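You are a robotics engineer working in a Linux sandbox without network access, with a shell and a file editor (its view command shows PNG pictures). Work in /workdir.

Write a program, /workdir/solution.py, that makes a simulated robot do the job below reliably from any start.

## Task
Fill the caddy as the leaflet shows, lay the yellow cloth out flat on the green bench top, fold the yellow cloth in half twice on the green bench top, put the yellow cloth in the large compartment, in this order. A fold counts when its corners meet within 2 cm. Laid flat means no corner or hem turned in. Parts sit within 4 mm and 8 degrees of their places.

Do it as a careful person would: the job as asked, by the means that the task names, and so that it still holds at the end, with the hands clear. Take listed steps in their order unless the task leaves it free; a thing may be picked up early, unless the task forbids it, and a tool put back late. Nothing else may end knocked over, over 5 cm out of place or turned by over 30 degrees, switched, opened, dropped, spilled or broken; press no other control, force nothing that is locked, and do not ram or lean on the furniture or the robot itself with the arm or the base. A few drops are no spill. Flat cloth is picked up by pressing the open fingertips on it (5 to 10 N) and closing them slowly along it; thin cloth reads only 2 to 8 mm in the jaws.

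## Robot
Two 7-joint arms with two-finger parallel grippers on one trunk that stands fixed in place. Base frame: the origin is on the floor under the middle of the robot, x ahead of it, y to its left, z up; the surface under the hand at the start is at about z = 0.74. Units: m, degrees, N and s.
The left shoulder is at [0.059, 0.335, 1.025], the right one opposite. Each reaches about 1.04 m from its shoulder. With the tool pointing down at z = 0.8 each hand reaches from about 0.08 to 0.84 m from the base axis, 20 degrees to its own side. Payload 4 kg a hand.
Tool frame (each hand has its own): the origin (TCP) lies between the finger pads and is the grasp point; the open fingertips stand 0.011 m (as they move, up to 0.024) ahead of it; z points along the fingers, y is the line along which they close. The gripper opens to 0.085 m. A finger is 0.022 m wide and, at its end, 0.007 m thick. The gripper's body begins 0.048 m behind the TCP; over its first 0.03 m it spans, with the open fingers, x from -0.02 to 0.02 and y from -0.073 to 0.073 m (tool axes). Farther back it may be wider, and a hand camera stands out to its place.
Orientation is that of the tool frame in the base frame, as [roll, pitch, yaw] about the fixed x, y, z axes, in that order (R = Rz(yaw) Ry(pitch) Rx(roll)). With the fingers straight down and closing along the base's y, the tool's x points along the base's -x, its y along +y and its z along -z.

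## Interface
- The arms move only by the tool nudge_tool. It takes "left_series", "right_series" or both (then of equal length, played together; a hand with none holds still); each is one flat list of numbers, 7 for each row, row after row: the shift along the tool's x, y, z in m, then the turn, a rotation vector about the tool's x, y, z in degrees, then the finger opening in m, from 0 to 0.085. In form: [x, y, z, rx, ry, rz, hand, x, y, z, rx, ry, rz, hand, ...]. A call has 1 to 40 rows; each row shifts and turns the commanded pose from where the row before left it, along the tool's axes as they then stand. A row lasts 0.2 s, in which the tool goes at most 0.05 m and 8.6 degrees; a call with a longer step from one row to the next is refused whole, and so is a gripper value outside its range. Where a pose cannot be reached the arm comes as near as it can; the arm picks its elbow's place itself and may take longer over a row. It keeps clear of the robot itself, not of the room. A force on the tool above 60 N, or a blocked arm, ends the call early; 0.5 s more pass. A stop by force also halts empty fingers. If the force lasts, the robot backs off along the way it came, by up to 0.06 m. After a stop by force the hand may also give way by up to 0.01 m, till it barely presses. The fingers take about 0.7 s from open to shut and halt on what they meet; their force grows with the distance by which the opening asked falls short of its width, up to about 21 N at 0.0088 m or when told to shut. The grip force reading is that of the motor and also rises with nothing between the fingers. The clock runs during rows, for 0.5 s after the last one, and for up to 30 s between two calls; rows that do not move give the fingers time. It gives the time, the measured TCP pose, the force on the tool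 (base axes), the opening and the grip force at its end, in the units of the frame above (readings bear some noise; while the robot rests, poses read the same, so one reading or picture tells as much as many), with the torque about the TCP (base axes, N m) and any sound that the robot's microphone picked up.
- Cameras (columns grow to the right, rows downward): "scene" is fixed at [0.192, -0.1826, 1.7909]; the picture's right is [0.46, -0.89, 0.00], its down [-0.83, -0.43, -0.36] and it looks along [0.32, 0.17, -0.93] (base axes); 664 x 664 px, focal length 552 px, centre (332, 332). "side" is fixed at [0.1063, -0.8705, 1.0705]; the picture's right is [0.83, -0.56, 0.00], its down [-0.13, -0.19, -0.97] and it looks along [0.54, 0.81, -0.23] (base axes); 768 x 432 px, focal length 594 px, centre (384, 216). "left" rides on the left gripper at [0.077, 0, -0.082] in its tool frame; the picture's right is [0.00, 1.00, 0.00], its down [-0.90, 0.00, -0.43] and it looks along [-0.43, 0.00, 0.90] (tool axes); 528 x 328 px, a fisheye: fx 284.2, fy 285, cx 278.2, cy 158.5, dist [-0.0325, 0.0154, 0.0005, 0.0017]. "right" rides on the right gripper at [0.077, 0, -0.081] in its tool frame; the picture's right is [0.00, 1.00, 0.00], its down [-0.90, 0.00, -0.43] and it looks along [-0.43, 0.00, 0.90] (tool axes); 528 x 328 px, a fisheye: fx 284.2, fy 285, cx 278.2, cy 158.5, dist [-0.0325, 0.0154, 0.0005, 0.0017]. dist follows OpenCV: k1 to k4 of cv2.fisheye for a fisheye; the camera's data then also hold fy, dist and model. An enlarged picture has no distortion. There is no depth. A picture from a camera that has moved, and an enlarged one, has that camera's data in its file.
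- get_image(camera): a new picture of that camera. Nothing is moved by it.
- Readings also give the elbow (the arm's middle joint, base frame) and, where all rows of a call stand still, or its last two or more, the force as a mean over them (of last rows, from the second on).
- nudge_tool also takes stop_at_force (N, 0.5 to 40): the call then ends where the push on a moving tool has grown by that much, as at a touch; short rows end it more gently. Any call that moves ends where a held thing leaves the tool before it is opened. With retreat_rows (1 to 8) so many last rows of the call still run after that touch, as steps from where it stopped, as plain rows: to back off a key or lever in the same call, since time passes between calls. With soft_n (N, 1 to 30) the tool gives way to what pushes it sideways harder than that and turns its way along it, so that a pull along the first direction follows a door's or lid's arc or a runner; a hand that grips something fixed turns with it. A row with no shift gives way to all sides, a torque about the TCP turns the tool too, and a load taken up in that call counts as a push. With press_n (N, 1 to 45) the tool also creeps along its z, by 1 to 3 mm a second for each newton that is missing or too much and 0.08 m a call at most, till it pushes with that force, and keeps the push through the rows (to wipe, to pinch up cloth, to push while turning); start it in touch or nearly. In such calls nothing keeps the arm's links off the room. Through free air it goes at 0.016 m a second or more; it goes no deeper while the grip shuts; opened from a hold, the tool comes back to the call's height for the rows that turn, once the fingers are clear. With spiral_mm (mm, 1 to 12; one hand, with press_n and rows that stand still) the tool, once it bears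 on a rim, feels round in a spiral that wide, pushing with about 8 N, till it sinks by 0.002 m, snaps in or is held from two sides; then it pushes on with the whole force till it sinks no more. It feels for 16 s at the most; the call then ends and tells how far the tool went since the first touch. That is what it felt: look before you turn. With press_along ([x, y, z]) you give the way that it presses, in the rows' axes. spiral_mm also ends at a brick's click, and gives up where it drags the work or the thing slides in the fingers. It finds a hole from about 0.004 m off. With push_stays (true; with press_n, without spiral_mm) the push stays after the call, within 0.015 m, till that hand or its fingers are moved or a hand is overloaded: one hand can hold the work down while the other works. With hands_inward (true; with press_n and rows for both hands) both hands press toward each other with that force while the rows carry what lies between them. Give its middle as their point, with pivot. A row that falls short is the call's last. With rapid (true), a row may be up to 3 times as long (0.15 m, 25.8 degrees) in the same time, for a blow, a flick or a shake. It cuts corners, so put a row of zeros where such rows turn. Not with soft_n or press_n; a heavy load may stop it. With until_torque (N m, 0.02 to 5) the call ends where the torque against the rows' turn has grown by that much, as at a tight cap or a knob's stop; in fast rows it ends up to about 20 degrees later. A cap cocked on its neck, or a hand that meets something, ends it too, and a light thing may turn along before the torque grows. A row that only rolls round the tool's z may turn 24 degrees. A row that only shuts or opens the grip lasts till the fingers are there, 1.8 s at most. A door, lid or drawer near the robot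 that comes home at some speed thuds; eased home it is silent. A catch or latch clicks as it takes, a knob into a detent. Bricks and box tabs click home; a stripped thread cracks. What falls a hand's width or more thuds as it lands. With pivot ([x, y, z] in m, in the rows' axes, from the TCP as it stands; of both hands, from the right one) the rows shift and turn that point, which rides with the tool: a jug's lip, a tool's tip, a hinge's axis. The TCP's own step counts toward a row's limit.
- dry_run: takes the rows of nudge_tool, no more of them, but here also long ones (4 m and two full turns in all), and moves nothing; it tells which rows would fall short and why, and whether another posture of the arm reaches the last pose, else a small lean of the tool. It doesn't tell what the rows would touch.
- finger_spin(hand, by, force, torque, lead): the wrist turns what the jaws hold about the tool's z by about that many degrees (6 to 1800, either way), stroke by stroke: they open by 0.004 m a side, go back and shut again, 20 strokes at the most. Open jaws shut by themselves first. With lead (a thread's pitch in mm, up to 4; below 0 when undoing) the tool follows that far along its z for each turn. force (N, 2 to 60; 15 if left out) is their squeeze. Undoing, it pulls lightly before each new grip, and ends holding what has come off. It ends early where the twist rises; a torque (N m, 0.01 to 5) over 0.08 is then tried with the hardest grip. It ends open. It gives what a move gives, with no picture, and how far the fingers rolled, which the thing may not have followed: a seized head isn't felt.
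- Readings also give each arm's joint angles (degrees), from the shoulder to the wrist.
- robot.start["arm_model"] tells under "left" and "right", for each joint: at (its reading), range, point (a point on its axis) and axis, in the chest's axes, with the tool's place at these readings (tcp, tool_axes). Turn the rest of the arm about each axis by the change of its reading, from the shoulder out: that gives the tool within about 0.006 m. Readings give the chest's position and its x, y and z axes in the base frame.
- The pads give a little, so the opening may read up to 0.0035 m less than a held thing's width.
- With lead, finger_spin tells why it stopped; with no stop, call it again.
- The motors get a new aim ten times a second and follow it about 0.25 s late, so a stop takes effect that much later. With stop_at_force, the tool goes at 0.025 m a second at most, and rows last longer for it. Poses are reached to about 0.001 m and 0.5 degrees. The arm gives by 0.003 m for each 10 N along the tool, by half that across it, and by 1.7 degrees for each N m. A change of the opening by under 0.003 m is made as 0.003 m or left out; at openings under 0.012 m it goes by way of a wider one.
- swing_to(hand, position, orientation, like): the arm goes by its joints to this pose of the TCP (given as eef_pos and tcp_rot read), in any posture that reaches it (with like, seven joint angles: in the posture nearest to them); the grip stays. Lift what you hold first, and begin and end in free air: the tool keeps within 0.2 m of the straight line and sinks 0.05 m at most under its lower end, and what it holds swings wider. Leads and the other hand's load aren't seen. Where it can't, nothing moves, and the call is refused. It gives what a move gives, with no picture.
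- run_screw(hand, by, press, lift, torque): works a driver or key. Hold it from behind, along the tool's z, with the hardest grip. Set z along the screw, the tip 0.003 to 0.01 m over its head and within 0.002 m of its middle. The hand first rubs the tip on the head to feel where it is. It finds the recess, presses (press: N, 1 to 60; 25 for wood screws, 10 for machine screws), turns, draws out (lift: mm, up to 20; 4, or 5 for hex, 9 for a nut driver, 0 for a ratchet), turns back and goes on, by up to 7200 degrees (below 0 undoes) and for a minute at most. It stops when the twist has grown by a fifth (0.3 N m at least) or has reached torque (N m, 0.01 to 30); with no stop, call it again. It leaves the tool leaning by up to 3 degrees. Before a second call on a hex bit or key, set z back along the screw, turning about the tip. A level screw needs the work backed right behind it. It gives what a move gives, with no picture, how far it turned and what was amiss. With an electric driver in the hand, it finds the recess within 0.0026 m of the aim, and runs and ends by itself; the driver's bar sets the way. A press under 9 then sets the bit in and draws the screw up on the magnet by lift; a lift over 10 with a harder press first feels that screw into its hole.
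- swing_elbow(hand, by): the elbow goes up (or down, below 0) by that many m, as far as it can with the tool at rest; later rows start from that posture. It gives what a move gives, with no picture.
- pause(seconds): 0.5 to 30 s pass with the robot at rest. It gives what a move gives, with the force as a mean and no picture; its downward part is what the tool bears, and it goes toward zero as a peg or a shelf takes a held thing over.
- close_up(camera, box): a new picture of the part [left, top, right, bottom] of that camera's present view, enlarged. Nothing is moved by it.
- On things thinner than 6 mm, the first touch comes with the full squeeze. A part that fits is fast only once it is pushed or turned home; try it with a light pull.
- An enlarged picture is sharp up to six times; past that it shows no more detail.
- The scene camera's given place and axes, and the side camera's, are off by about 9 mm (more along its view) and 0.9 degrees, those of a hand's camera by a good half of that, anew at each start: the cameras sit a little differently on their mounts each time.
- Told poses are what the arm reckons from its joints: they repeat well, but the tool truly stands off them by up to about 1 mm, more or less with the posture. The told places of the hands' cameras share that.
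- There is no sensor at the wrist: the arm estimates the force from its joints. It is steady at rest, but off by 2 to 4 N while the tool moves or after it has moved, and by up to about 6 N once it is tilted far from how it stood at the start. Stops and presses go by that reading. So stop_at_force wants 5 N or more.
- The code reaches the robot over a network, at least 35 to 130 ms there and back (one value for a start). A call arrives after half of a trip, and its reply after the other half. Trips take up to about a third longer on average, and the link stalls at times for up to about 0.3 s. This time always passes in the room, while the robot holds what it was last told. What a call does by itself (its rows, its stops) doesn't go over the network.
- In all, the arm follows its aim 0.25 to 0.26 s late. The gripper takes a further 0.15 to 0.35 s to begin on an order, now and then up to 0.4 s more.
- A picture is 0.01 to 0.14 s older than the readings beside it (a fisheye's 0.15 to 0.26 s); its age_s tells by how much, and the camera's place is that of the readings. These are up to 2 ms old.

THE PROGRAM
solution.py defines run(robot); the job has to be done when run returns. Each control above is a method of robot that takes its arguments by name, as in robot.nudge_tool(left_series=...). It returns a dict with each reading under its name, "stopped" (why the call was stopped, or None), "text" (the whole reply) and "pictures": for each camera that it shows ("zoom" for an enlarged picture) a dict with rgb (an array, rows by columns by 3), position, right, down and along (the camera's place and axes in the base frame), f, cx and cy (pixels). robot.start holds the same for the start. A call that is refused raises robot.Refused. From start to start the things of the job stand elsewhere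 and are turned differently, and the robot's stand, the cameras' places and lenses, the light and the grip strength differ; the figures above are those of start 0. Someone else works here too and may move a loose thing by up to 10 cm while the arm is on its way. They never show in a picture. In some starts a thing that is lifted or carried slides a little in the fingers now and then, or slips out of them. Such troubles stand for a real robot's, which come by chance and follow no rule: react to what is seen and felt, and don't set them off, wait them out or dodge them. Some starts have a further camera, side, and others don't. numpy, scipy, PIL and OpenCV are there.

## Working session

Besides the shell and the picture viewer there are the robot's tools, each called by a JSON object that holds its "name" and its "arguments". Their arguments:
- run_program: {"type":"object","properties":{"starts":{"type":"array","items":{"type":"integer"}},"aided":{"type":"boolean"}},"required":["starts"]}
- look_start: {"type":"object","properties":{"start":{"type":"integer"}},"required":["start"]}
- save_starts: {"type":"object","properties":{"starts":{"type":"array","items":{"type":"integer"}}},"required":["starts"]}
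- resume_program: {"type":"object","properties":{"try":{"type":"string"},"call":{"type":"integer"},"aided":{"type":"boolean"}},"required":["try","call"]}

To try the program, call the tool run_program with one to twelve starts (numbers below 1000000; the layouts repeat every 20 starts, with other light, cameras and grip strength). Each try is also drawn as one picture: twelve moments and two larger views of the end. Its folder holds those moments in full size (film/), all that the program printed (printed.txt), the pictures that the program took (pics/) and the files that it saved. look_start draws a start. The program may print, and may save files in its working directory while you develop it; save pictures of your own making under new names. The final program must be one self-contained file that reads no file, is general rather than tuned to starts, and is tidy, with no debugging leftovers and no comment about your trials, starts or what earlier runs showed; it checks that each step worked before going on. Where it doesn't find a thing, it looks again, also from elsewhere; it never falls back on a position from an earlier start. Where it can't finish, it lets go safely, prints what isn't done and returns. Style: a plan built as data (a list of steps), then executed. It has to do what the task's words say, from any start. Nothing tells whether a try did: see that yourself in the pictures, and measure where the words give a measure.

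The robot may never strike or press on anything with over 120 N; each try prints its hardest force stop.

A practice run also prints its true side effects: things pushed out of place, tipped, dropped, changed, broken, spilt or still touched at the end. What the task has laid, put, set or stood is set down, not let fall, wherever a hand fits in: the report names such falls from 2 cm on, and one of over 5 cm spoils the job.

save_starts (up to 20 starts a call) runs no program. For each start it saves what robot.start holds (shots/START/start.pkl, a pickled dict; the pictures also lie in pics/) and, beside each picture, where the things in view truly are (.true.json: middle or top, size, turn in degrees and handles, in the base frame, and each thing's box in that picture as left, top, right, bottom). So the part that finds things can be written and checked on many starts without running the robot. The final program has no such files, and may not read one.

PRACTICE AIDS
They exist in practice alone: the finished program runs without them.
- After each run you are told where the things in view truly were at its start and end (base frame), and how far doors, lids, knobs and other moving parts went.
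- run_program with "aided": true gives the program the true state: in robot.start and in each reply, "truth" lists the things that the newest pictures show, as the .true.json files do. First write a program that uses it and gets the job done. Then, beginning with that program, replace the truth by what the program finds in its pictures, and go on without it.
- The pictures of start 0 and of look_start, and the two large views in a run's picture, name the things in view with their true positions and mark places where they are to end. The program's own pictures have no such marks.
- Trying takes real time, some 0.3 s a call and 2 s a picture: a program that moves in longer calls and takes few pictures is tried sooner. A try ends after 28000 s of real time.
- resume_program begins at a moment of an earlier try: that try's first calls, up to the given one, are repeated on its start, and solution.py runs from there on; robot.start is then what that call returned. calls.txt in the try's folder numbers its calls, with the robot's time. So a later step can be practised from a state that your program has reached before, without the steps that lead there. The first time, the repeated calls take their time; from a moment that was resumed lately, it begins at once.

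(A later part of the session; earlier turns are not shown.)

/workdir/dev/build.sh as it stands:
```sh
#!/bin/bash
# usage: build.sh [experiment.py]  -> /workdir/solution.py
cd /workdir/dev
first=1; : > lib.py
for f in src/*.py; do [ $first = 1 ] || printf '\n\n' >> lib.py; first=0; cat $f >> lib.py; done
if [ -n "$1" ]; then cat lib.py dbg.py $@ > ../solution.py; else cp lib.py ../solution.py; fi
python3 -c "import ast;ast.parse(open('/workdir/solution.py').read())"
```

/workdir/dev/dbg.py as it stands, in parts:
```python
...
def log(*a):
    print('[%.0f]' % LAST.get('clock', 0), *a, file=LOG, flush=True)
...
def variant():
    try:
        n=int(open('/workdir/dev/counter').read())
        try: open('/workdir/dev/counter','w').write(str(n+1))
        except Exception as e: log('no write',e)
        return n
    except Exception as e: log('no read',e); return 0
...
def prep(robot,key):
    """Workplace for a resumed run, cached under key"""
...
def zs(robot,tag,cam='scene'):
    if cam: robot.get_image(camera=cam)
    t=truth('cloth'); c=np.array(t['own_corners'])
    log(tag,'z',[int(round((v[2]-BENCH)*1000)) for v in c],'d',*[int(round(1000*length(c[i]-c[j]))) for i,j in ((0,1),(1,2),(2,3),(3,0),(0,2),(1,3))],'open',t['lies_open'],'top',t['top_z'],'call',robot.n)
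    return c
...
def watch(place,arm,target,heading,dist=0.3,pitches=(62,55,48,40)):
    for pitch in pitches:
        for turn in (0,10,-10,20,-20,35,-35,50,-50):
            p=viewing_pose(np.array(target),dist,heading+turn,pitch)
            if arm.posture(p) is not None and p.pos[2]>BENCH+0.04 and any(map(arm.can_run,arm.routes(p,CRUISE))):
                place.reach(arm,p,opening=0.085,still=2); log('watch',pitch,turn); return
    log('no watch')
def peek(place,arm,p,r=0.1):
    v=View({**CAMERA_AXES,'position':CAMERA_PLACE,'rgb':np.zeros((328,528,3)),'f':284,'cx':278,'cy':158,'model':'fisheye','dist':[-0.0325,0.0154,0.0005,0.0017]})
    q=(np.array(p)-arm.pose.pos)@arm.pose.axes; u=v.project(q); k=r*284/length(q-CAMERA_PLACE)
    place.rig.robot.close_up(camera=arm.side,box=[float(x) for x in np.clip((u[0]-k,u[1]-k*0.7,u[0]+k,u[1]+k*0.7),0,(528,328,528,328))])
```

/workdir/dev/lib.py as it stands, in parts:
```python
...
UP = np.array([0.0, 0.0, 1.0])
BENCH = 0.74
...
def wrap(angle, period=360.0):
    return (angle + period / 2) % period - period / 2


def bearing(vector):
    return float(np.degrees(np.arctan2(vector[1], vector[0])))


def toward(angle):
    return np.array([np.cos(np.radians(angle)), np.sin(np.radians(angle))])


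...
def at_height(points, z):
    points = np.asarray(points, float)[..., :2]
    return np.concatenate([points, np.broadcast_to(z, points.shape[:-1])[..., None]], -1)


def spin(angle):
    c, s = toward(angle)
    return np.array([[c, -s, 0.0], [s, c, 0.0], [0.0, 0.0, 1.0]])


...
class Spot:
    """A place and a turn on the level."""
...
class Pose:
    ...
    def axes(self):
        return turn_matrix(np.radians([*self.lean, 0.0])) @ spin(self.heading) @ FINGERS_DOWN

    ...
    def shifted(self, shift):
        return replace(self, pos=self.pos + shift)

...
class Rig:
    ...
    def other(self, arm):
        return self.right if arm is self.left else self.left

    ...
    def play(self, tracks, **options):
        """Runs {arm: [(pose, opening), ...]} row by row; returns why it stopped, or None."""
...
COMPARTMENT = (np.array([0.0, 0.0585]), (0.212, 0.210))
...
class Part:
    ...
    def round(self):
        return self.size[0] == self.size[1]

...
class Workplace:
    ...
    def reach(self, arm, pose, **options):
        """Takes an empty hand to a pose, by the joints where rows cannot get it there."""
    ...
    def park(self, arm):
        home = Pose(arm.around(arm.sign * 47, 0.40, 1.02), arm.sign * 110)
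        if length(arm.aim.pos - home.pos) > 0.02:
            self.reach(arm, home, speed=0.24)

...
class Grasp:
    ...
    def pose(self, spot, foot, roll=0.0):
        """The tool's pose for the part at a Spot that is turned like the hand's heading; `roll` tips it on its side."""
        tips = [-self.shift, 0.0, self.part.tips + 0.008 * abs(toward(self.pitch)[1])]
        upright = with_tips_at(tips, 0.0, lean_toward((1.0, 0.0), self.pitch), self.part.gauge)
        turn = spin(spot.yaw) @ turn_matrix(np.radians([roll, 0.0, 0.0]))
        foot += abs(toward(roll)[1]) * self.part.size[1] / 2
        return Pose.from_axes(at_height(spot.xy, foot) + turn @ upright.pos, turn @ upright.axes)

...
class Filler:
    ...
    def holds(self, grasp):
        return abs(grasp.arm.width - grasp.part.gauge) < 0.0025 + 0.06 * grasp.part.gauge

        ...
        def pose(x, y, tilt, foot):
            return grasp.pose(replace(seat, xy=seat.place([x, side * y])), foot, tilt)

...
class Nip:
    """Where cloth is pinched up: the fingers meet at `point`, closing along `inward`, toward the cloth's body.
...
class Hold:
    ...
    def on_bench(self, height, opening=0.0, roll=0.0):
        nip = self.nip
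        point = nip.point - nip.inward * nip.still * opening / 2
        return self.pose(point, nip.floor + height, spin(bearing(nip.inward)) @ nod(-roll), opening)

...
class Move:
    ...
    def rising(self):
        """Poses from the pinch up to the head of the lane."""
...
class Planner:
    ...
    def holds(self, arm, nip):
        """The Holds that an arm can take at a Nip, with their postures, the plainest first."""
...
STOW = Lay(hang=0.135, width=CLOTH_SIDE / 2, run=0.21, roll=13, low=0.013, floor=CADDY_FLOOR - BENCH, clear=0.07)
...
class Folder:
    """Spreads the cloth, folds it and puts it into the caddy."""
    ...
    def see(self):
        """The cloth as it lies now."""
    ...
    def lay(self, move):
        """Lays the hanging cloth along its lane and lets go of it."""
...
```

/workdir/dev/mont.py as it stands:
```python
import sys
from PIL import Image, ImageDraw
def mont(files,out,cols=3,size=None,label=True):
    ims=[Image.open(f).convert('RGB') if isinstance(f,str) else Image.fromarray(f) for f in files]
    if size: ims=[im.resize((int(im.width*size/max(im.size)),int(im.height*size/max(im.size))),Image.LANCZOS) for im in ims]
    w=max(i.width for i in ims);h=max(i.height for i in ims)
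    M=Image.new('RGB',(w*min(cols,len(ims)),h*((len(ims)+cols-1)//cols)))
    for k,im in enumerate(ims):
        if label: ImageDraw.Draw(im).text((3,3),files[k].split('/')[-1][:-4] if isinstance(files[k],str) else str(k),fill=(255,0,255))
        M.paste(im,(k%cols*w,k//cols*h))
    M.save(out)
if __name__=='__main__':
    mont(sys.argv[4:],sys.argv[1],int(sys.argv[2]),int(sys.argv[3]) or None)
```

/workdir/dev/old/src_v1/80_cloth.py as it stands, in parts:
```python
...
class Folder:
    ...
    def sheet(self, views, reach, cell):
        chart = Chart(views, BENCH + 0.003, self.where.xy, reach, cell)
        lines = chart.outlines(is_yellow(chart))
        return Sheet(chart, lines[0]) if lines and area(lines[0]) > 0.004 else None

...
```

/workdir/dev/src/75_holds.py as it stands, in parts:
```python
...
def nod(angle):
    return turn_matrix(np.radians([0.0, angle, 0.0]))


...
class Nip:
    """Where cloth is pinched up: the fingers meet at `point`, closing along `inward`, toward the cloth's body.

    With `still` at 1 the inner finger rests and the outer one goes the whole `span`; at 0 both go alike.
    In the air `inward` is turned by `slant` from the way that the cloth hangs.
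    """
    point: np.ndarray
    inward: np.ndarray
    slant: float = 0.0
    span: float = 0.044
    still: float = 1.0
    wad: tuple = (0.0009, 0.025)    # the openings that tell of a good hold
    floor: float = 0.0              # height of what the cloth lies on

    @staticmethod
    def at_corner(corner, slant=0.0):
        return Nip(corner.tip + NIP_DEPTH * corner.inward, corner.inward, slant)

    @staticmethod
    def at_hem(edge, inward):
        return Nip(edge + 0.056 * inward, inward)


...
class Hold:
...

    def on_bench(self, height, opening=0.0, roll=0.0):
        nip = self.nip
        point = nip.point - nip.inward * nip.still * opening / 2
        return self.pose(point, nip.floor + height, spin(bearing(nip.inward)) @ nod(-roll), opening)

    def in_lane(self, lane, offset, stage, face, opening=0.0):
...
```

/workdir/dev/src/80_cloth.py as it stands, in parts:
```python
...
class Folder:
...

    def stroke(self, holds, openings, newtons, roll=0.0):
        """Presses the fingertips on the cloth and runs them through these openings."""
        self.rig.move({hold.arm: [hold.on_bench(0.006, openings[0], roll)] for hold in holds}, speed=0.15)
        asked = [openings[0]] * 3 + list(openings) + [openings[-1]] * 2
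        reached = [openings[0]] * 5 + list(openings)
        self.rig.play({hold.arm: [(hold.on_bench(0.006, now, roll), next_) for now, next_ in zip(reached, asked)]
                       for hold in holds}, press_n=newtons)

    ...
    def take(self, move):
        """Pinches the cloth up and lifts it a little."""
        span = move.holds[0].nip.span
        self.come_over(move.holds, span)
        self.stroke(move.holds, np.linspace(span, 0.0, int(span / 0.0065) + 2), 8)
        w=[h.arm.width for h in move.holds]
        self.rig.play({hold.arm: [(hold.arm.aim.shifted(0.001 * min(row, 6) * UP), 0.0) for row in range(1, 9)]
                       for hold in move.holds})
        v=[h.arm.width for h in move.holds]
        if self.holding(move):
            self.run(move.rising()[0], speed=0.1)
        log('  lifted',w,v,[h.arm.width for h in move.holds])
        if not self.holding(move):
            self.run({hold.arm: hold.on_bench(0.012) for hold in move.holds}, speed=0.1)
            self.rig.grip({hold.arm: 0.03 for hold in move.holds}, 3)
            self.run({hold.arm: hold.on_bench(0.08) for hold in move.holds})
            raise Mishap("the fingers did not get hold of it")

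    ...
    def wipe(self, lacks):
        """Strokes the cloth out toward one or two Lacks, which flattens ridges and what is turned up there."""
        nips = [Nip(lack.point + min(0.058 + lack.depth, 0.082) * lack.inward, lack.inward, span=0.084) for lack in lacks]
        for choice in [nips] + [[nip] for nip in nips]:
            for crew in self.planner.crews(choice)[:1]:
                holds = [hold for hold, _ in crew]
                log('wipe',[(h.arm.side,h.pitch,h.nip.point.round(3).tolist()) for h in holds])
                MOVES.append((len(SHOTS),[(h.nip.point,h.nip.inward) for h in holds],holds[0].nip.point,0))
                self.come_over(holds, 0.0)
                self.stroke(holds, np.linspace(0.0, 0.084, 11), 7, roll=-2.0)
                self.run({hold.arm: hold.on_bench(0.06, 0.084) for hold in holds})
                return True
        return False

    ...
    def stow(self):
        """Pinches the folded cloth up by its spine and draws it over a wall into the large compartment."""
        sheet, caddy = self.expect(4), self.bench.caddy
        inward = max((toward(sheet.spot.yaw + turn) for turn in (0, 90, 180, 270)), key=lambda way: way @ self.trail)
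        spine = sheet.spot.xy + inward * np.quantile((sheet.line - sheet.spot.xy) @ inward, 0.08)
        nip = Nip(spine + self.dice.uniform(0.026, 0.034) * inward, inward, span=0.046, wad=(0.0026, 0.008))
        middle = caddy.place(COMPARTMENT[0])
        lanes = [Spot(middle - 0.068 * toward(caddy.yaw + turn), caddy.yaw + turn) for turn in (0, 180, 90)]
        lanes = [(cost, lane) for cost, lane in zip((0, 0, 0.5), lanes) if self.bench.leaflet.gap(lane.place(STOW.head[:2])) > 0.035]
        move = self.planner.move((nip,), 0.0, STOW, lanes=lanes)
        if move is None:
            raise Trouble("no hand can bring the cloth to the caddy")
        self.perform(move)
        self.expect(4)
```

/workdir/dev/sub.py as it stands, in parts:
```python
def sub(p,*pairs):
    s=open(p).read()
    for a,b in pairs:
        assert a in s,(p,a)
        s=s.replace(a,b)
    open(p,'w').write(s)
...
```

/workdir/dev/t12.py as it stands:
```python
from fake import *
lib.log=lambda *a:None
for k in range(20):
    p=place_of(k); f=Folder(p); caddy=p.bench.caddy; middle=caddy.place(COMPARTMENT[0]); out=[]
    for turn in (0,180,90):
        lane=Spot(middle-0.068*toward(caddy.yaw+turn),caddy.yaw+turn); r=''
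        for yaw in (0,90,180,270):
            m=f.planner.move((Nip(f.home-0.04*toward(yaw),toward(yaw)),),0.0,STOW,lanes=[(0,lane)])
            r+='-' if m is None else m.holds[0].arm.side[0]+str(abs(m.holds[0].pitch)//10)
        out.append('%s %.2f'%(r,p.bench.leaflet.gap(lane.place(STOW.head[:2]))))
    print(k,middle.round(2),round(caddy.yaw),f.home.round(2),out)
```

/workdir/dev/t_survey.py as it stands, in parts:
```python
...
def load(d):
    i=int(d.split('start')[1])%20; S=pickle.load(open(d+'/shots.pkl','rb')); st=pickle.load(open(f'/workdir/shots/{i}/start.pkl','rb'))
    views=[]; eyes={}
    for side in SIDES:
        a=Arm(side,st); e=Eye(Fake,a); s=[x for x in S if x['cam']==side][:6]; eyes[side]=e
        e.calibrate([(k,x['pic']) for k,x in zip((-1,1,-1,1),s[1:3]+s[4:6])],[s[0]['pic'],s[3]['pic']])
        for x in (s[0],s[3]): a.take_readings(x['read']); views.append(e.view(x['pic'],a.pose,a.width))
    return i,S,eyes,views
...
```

```bash
cd /workdir/dev; cat e21.py; grep -n "fold 2" -A8 ../runs/066_start4[257]/log.txt | cut -c1-200 | grep -E "move|SEE|STEP"
```

```text
@exp
def run(robot):
    place=prep(robot,'46'); rig=place.rig; F=Folder(place); c=zs(robot,'ready'); k=variant(); log('variant',k); log(c)
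    F.where=Spot(c[:,:2].mean(0),90.); sheet=F.see(); spot=sheet.fitted((CLOTH_SIDE,CLOTH_SIDE))
    way=(-1,-1,1)[k]
    trail=max((toward(spot.yaw+t) for t in (0,90,180,270)),key=lambda w:w[0]*way); gap=CLOTH_SIDE-0.037
    nips=[Nip(spot.xy+s*gap/2*across(trail),trail,span=0.07,still=0.0) for s in (1,-1)]
    holds=tuple(h for h,_ in F.planner.crews(nips)[0])
    lane=Spot(np.array([0.5-0.1*way,0.04]),90-90*way); move=Move(holds,gap*1.023,FIRST_FOLD,lane)
    F.take(move); F.run(move.rising()[1],speed=0.15)
    P=lambda b,a,z:move.poses((b,a,z,np.interp(z,(.013,.065,.14),(0,40,65)),np.interp(z,(.013,.065,.14),(38,76,90))))
    path=[[(.23,0,.14),(.2,0,.126),(.17,0,.119),(.13,0,.108),(.06,0,.063),(0,0,.013)],
          [(.25,-.03,.14),(.23,.03,.128),(.21,-.03,.122),(.18,.03,.116),(.13,0,.106),(.06,0,.063),(0,0,.013)],
          [(.23,0,.14),(.2,0,.126),(.17,0,.119),(.13,0,.108),(.06,0,.063),(0,0,.013)]][k]
    for st in path:
        F.run(P(*st),speed=0.1,still=1); c=zs(robot,f'{st}'); log('     ',(lane.local(c)*1000-[st[0]*1000,st[1]*1000]).round().tolist())
    lay=move.lay; back, aside, low, sag, roll = lay.course[-1]; rise = abs(toward(roll)[1]) * 0.55
    keys = [move.poses((back, aside, low + rise * now, sag, roll), now) for now in (0, 0, 0.008, 0.016, 0.024)]
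    rig.play({arm: [(poses[arm], opening) for poses, opening in zip(keys, (0.008, 0.016, 0.024, 0.024, 0.024))] for arm in keys[0]})
    F.run(*(move.poses(stage, 0.024) for stage in lay.parting), speed=0.1); zs(robot,'off')
../runs/066_start42/log.txt-158-[1205] move [('left', 1, 0, [0.392, 0.124])] 0.0 [0.42 0.08] 61 face 1
../runs/066_start42/log.txt-162-[1243] SEE 21 cover 0.26 size [155. 153.] lacks [212, 158, 156, 147]  | open 0.26 top 0.769 d 48 20 16 32 33 23
../runs/066_start42/log.txt-164-[1243] STEP put the cloth in the large compartment 445
../runs/066_start45/log.txt-80-[561] move [('left', 1, 0, [0.418, 0.083])] 0.0 [0.46 0.02] 90 face 1
../runs/066_start45/log.txt-84-[603] SEE 8 cover 0.27 size [157. 152.] lacks [206, 151, 150, 143]  | open 0.26 top 0.761 d 11 9 45 48 4 50
../runs/066_start45/log.txt-86-[603] STEP put the cloth in the large compartment 244
../runs/066_start47/log.txt-100-[689] move [('left', 1, 0, [0.562, 0.241])] 0.0 [0.52 0.2 ] 51 face 1
../runs/066_start47/log.txt-104-[721] SEE 9 cover 0.27 size [163. 162.] lacks [211, 157, 153, 145]  | open 0.27 top 0.773 d 11 12 9 21 16 15
../runs/066_start47/log.txt-106-[721] STEP put the cloth in the large compartment 321
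```

```bash
cd /workdir/dev; cat > e22.py <<'EOF'
@exp
def run(robot):
    place=prep(robot,'45'); rig=place.rig; F=Folder(place); c=zs(robot,'ready'); k=variant(); log('variant',k)
    F.where=Spot(np.array([0.46,0.08]),90.); F.trail=toward(90); F.layers=4; sheet=F.see(); caddy=place.bench.caddy
    inward = max((toward(sheet.spot.yaw + turn) for turn in (0, 90, 180, 270)), key=lambda way: way @ F.trail)
    spine = sheet.spot.xy + inward * np.quantile((sheet.line - sheet.spot.xy) @ inward, 0.08)
    depth,span,roll=[(0.03,0.046,0),(0.03,0.046,6),(0.026,0.04,28)][k]
    nip = Nip(spine + depth * inward, inward, span=span)
    middle = caddy.place(COMPARTMENT[0])
    lanes = [(0,Spot(middle - 0.068 * toward(caddy.yaw + turn), caddy.yaw + turn)) for turn in (0, 180)]
    move = F.planner.move((nip,), 0.0, STOW, lanes=lanes); h=move.holds[0]; arm=h.arm; other=rig.other(arm); log(arm.side,h.facing,h.pitch,spine,inward)
    place.park(other); place.reach(arm,h.on_bench(0.06,span,roll),opening=span)
    T=at_height(spine+0.015*inward,BENCH+0.01)
    watch(place,other,T,bearing(inward)-90+(0 if abs(wrap(bearing(inward)-90))<90 else 180),0.26); peek(place,other,T,0.06)
    rise=lambda o:abs(toward(roll)[1])*(o/2+0.004)
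    rig.move({arm:[h.on_bench(0.006+rise(span),span,roll)]},speed=0.15)
    for a,b in ((span,span),(span,span*0.6),(span*0.6,span*0.3),(span*0.3,0)):
        op=np.linspace(a,b,4); asked=[op[0]]*3+list(op)+[op[-1]]*2; reached=[op[0]]*5+list(op)
        z=arm.aim.pos[2]-h.on_bench(rise(a),a,roll).pos[2]
        rig.play({arm:[(h.on_bench(z+rise(n),n,roll),x) for n,x in zip(reached,asked)]},press_n=8,press_along=[float(v) for v in -arm.aim.axes[2]])
        log(b,arm.width,'z',round((arm.pose.pos[2]-h.on_bench(rise(b),b,roll).pos[2])*1000,1)); peek(place,other,T,0.06)
    rig.play({arm:[(arm.aim.shifted(0.001*min(r,6)*UP),0.0) for r in range(1,9)]}); log(arm.width)
    F.run(move.rising()[0],speed=0.1,still=2); log(arm.width); peek(place,other,T+0.02*UP,0.08)
    place.park(other)
    F.run(*move.rising()[1:],speed=0.15,still=2); F.lay(move); F.see()
EOF
./build.sh e22.py; echo 0 > counter
```

```text
(no output)
```

{"name": "resume_program", "arguments": {"try": "066_start45", "call": 244, "aided": true}}

```text
start 45: the program ran to its end; ended at 726 s after 49 calls; force stops 0; side effects: none; picture: runs/077_start45/film.png
truly, at the start (base frame, m): wooden caddy middle [0.418, -0.523, 0.755], turned -146.0 degrees; divider middle [0.271, 0.152, 0.758], turned -96.0 degrees; cream shoe brush middle [0.409, -0.051, 0.759], turned 18.0 degrees; black shoe brush middle [0.399, 0.128, 0.759], turned 69.0 degrees; round dauber middle [0.237, -0.037, 0.758], turned 106.0 degrees; red wax tin middle [0.269, 0.315, 0.752], turned 5.0 degrees; yellow cloth middle [0.506, 0.152, 0.761], its own corners [[0.505, 0.169, 0.741], [0.49, 0.051, 0.743], [0.631, 0.133, 0.741], [0.509, 0.293, 0.742]], 28% lying open; green bench top top [0.53, -0.15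, 0.74], turned -90.0 degrees; large compartment top [0.451, -0.571, 0.746], turned -146.0 degrees; shoe care set leaflet middle [0.748, -0.258, 0.873], turned -91.0 degrees
truly, at the end (base frame, m): wooden caddy middle [0.417, -0.521, 0.755], turned -146.0 degrees; divider middle [0.388, -0.478, 0.764], turned -145.0 degrees; cream shoe brush middle [0.392, -0.43, 0.765], turned 35.0 degrees; black shoe brush middle [0.363, -0.388, 0.765], turned -146.0 degrees; round dauber middle [0.31, -0.486, 0.764], turned -10.0 degrees; red wax tin middle [0.282, -0.445, 0.758], turned -62.0 degrees; yellow cloth middle [0.456, -0.56, 0.75], its own corners [[0.462, -0.657, 0.747], [0.421, -0.652, 0.752], [0.424, -0.653, 0.752], [0.431, -0.651, 0.747]], 29% lying open; green bench top top [0.53, -0.15, 0.74], turned -90.0 degrees; large compartment top [0.45, -0.569, 0.746], turned -146.0 degrees
```

{"name": "resume_program", "arguments": {"try": "066_start45", "call": 244, "aided": true}}

```text
start 45: the program ran to its end; ended at 682 s after 30 calls; force stops 0; side effects: none; picture: runs/078_start45/film.png
truly, at the start (base frame, m): wooden caddy middle [0.418, -0.523, 0.755], turned -146.0 degrees; divider middle [0.271, 0.152, 0.758], turned -96.0 degrees; cream shoe brush middle [0.409, -0.051, 0.759], turned 18.0 degrees; black shoe brush middle [0.399, 0.128, 0.759], turned 69.0 degrees; round dauber middle [0.237, -0.037, 0.758], turned 106.0 degrees; red wax tin middle [0.269, 0.315, 0.752], turned 5.0 degrees; yellow cloth middle [0.506, 0.152, 0.761], its own corners [[0.505, 0.169, 0.741], [0.49, 0.051, 0.743], [0.631, 0.133, 0.741], [0.509, 0.293, 0.742]], 28% lying open; green bench top top [0.53, -0.15, 0.74], turned -90.0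 degrees; large compartment top [0.451, -0.571, 0.746], turned -146.0 degrees; shoe care set leaflet middle [0.748, -0.258, 0.873], turned -91.0 degrees
truly, at the end (base frame, m): wooden caddy middle [0.417, -0.521, 0.755], turned -146.0 degrees; divider middle [0.388, -0.478, 0.764], turned -145.0 degrees; cream shoe brush middle [0.392, -0.43, 0.765], turned 35.0 degrees; black shoe brush middle [0.363, -0.388, 0.765], turned -146.0 degrees; round dauber middle [0.31, -0.486, 0.764], turned -10.0 degrees; red wax tin middle [0.282, -0.445, 0.758], turned -62.0 degrees; yellow cloth middle [0.458, -0.562, 0.75], its own corners [[0.472, -0.662, 0.747], [0.428, -0.656, 0.752], [0.428, -0.655, 0.751], [0.433, -0.651, 0.747]], 29% lying open; green bench top top [0.53, -0.15, 0.74], turned -90.0 degrees; large compartment top [0.45, -0.569, 0.746], turned -146.0 degrees
```

{"name": "resume_program", "arguments": {"try": "066_start45", "call": 244, "aided": true}}

```text
start 45: the program ran to its end; ended at 681 s after 30 calls; force stops 0; side effects: none; picture: runs/079_start45/film.png
truly, at the start (base frame, m): wooden caddy middle [0.418, -0.523, 0.755], turned -146.0 degrees; divider middle [0.271, 0.152, 0.758], turned -96.0 degrees; cream shoe brush middle [0.409, -0.051, 0.759], turned 18.0 degrees; black shoe brush middle [0.399, 0.128, 0.759], turned 69.0 degrees; round dauber middle [0.237, -0.037, 0.758], turned 106.0 degrees; red wax tin middle [0.269, 0.315, 0.752], turned 5.0 degrees; yellow cloth middle [0.506, 0.152, 0.761], its own corners [[0.505, 0.169, 0.741], [0.49, 0.051, 0.743], [0.631, 0.133, 0.741], [0.509, 0.293, 0.742]], 28% lying open; green bench top top [0.53, -0.15, 0.74], turned -90.0 degrees; large compartment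 top [0.451, -0.571, 0.746], turned -146.0 degrees; shoe care set leaflet middle [0.748, -0.258, 0.873], turned -91.0 degrees
truly, at the end (base frame, m): wooden caddy middle [0.417, -0.521, 0.755], turned -146.0 degrees; divider middle [0.388, -0.478, 0.764], turned -145.0 degrees; cream shoe brush middle [0.392, -0.43, 0.765], turned 35.0 degrees; black shoe brush middle [0.363, -0.388, 0.765], turned -146.0 degrees; round dauber middle [0.31, -0.486, 0.764], turned -10.0 degrees; red wax tin middle [0.282, -0.445, 0.758], turned -62.0 degrees; yellow cloth middle [0.453, -0.56, 0.751], its own corners [[0.439, -0.657, 0.747], [0.431, -0.656, 0.748], [0.434, -0.654, 0.747], [0.417, -0.628, 0.747]], 27% lying open; green bench top top [0.53, -0.15, 0.74], turned -90.0 degrees; large compartment top [0.45, -0.569, 0.746], turned -146.0 degrees
```

```bash
cd /workdir/dev; python3 - <<'EOF'
import glob,pickle
from mont import mont
ims=[]
for d in sorted(glob.glob('/workdir/runs/*'))[-3:]:
    print(''.join(l[:170].rstrip()+'\n' for l in open(d+'/log.txt')))
    S=pickle.load(open(d+'/shots.pkl','rb')); z=[s for s in S if 'zoom' in s['cam'] or True]
    print([(s['n'],s['cam']) for s in S])
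EOF
```

```text
[636] ready z [1, 1, 1, 1] d 11 9 45 48 4 50 open 0.26 top 0.761 call 19
[636] variant 0
[653] SEE 0 cover 0.27 size [160. 155.] lacks [210, 152, 151, 142]  | open 0.26 top 0.761 d 11 9 45 48 4 50
[653] right 1 0 [ 0.4523 -0.0097] [0.0278 0.9996]
[674] watch 62 0
[677] 0.046 0.0467 z 3.1
[681] 0.0276 0.0268 z 3.0
[684] 0.0138 0.012 z 3.7
[687] 0 0.0048 z 3.7
[689] 0.0044
[691] 0.0044
[711]   laid [0.004] [-0.  0.  4.]
[726] SEE 1 cover 0.30 size [176. 173.] lacks [191, 143, 138, 130]  | open 0.29 top 0.764 d 42 3 9 32 39 11

[(4, 'left'), (5, 'left'), (6, 'left'), (8, 'left'), (9, 'left'), (10, 'left'), (12, 'right'), (13, 'right'), (14, 'right'), (16, 'right'), (17, 'right'), (18, 'right'), (19, 'scene'), (22, 'left'), (23, 'left'), (28, 'left'), (31, 'left'), (33, 'left'), (35, 'left'), (37, 'left'), (40, 'left'), (48, 'right'), (49, 'right')]
[603] ready z [1, 1, 1, 1] d 11 9 45 48 4 50 open 0.26 top 0.761 call 1
[603] variant 1
[607] SEE 0 cover 0.27 size [159. 156.] lacks [210, 152, 151, 142]  | open 0.26 top 0.761 d 11 9 45 48 4 50
[607] right 1 0 [ 0.451  -0.0105] [0.0455 0.999 ]
[628] watch 62 0
[631] 0.046 0.0464 z 0.5
[634] 0.0276 0.0288 z 0.7
[638] 0.0138 0.0128 z 1.4
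[642] 0 0.0072 z 3.4
[644] 0.004
[646] 0.004
[666]   laid [0.0036] [-2.  1.  3.]
[681] SEE 1 cover 0.31 size [182. 167.] lacks [199, 142, 136, 134]  | open 0.29 top 0.767 d 45 1 8 41 45 9

[(1, 'scene'), (3, 'left'), (4, 'left'), (9, 'left'), (12, 'left'), (14, 'left'), (16, 'left'), (18, 'left'), (21, 'left'), (29, 'right'), (30, 'right')]
[603] ready z [1, 1, 1, 1] d 11 9 45 48 4 50 open 0.26 top 0.761 call 1
[603] variant 2
[607] SEE 0 cover 0.27 size [159. 156.] lacks [210, 152, 150, 142]  | open 0.26 top 0.761 d 11 9 45 48 4 50
[607] right 1 0 [ 0.4514 -0.01  ] [0.0386 0.9993]
[627] watch 62 0
[631] 0.04 0.0416 z -2.6
[634] 0.024 0.0364 z -8.9
[638] 0.012 0.0124 z -2.6
[641] 0 0.004 z 2.3
[643] 0.004
[646] 0.004
[666]   laid [0.004] [0. 1. 2.]
[681] SEE 1 cover 0.28 size [160. 160.] lacks [207, 154, 149, 141]  | open 0.27 top 0.768 d 8 4 31 36 6 31

[(1, 'scene'), (3, 'left'), (4, 'left'), (9, 'left'), (12, 'left'), (14, 'left'), (16, 'left'), (18, 'left'), (21, 'left'), (29, 'right'), (30, 'right')]
```

```bash
cd /workdir/dev; python3 - <<'EOF'
import glob,pickle
from mont import mont
ims=[]
for d in sorted(glob.glob('/workdir/runs/*'))[-3:]:
    S=pickle.load(open(d+'/shots.pkl','rb')); ims+=[s['pic']['rgb'] for s in S[-8:-2]]
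mont(ims,'/workdir/my/a.png',6,310)
EOF
```

```text
(no output)
```

View /workdir/my/a.png

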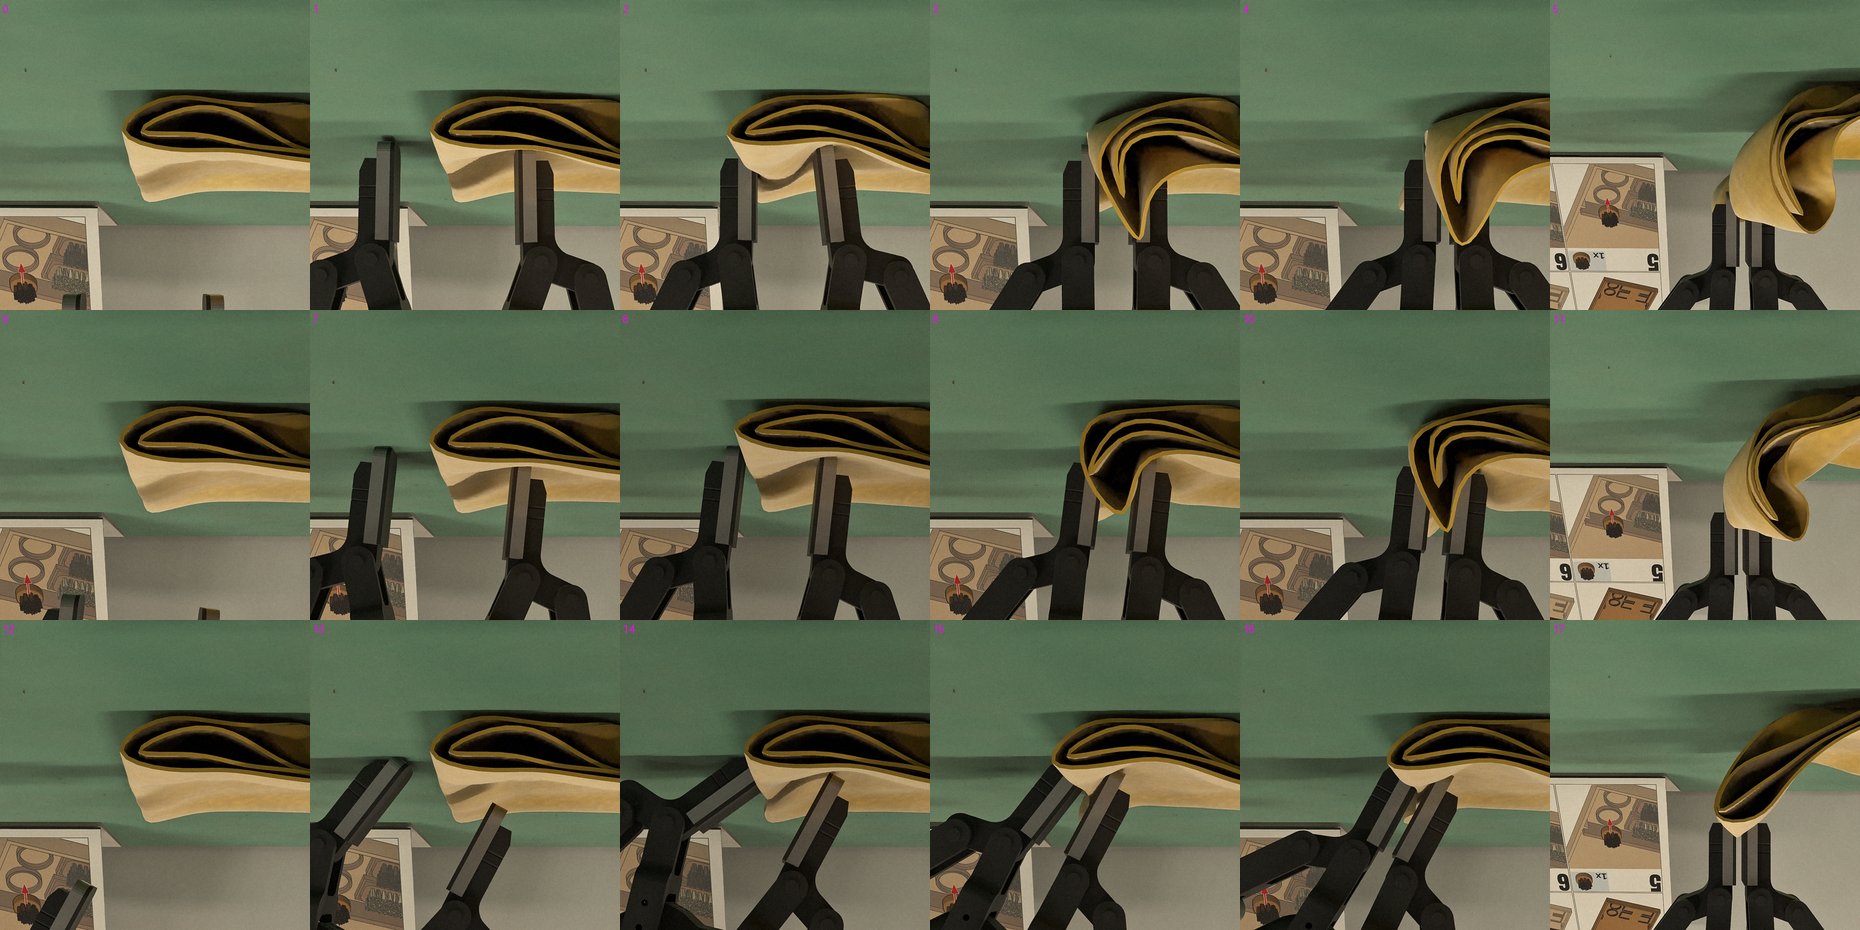

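```bash
cd /workdir/dev; cat sub.py; python3 - <<'EOF'
from sub import *
sub('src/75_holds.py',
("""    floor: float = 0.0              # height of what the cloth lies on
""","""    floor: float = 0.0              # height of what the cloth lies on
    roll: float = 0.0               # how far the fingers lean to point inward
    press: float = 8.0              # the push on the fingertips; with none they skim the bench
"""),
("""    def on_bench(self, height, opening=0.0, roll=0.0):
        nip = self.nip
        point = nip.point - nip.inward * nip.still * opening / 2
        return self.pose(point, nip.floor + height, spin(bearing(nip.inward)) @ nod(-roll), opening)
""","""    def on_bench(self, height, opening=0.0):
        nip = self.nip
        point = nip.point - nip.inward * nip.still * opening / 2
        height += nip.floor + abs(toward(nip.roll)[1]) * (opening / 2 + 0.007)
        return self.pose(point, height, spin(bearing(nip.inward)) @ nod(-nip.roll), opening)
"""))
sub('src/80_cloth.py',
("""    def stroke(self, holds, openings, newtons, roll=0.0):
        \"\"\"Presses the fingertips on the cloth and runs them through these openings.\"\"\"
        self.rig.move({hold.arm: [hold.on_bench(0.006, openings[0], roll)] for hold in holds}, speed=0.15)
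""","""    def stroke(self, holds, openings):
        \"\"\"Puts the fingertips down and runs them through these openings.\"\"\"
        press = holds[0].nip.press
        height, options = (0.006, {"press_n": press}) if press else (0.003, {})
        self.rig.move({hold.arm: [hold.on_bench(height, openings[0])] for hold in holds}, speed=0.15)
"""),
("""[(hold.on_bench(0.006, now, roll), next_) for now, next_ in zip(reached, asked)]
                       for hold in holds}, press_n=newtons)""","""[(hold.on_bench(height, now), next_) for now, next_ in zip(reached, asked)]
                       for hold in holds}, **options)"""),
("int(span / 0.0065) + 2), 8)","int(span / 0.0065) + 2))"),
("""        nips = [Nip(lack.point + min(0.058 + lack.depth, 0.082) * lack.inward, lack.inward, span=0.084) for lack in lacks]
""","""        nips = [Nip(lack.point + min(0.058 + lack.depth, 0.082) * lack.inward, lack.inward, span=0.084, roll=-2, press=7)
                for lack in lacks]
"""),
("np.linspace(0.0, 0.084, 11), 7, roll=-2.0)","np.linspace(0.0, 0.084, 11))"),
("""Nip(spine + self.dice.uniform(0.026, 0.034) * inward, inward, span=0.046, wad=(0.0026, 0.008))""",
 """Nip(spine + 0.028 * inward, inward, wad=(0.0026, 0.008), roll=30, press=0)"""),
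("Pinches the folded cloth up by its spine","Takes the folded cloth by its spine"))
EOF
./build.sh empty.py; python3 t12.py | cut -c1-150
```

```text
def sub(p,*pairs):
    s=open(p).read()
    for a,b in pairs:
        assert a in s,(p,a)
        s=s.replace(a,b)
    open(p,'w').write(s)
def between(p,a,b,new):
    s=open(p).read(); i=s.index(a); j=s.index(b,i+1) if b else len(s)
    open(p,'w').write(s[:i]+new+s[j:])
0 [ 0.54 -0.35] 97 [0.55 0.05] ['r0r0r0r0 0.29', 'r0r0r0r0 0.31', 'r0r0r0r0 0.42']
1 [ 0.56 -0.17] 343 [0.5  0.19] ['r0r0l1l1 0.06', 'r0r0r0r1 0.31', 'r0r0r0r1 0.13']
2 [ 0.37 -0.22] 64 [0.44 0.12] ['r1r1r1r1 0.22', 'r0r0r0l0 0.37', 'r0r0r0r0 0.41']
3 [ 0.49 -0.35] 158 [0.5  0.12] ['r0r0r0r0 0.39', 'r0r0r0r0 0.18', 'r0r0r0r0 0.37']
4 [ 0.58 -0.3 ] 252 [0.51 0.08] ['r0r0r0r0 0.30', 'r0r0r0r0 0.12', 'r0r0r0r0 0.13']
5 [ 0.45 -0.57] 214 [0.47 0.07] ['r0r0r0r0 0.37', 'r0r0r0r0 0.09', 'r0r0r0r0 0.25']
6 [ 0.64 -0.33] 356 [0.55 0.05] ['r0r0r0r0 0.01', '---- 0.29', 'r0r0r0r0 0.13']
7 [ 0.62 -0.1 ] 9 [0.55 0.23] ['r0r0l1l1 0.05', '---- 0.34', 'r0r0r2- 0.21']
8 [ 0.49 -0.17] 326 [0.44 0.21] ['r0l0l0l0 0.07', 'r0r0r0r0 0.30', 'r0l0r0r0 0.10']
9 [ 0.49 -0.28] 147 [0.5  0.19] ['r0r0r0r1 0.40', 'r0r0r1r1 0.26', 'r0r0r0l1 0.43']
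10 [ 0.61 -0.38] 106 [0.55 0.08] ['r0r0r0r0 0.19', 'r0r0r0r0 0.39', 'r0r0r0r0 0.37']
11 [ 0.42 -0.5 ] 65 [0.42 0.05] ['r0r0r0r0 0.17', 'r0r0r0r0 0.45', 'r0r0r0r0 0.36']
12 [ 0.66 -0.33] 169 [0.6  0.14] ['---- 0.40', 'r0r0-r1 0.30', 'r0r0-r1 0.45']
13 [ 0.59 -0.2 ] 353 [0.52 0.14] ['r0r0r1r0 0.01', 'r0r0r0r0 0.29', 'r0r0r0r0 0.14']
14 [ 0.61 -0.3 ] 242 [0.55 0.12] ['r0r0r0r0 0.38', 'r0r0r0r0 0.14', 'r0r0r1r0 0.23']
15 [ 0.69 -0.44] 275 [0.6  0.05] ['r0r0r1r0 0.33', 'r0r0r1r0 0.12', 'r0r0r1r0 0.15']
16 [ 0.55 -0.19] 15 [0.5  0.14] ['r0r0r0r0 0.07', 'r0r0r0r0 0.35', 'r0r0r0r0 0.24']
17 [ 0.49 -0.36] 200 [0.5  0.12] ['r0r0r0r0 0.48', 'r0r0r0r0 0.22', 'r0r0r0r0 0.41']
18 [ 0.43 -0.44] 122 [0.5  0.05] ['r0r0r0r0 0.38', 'r0r0r0r0 0.33', 'r0r0r0r0 0.46']
19 [ 0.57 -0.34] 327 [0.5  0.05] ['r0r0r0r0 0.23', 'r0r0r0r0 0.33', 'r0r0r0r0 0.12']
```

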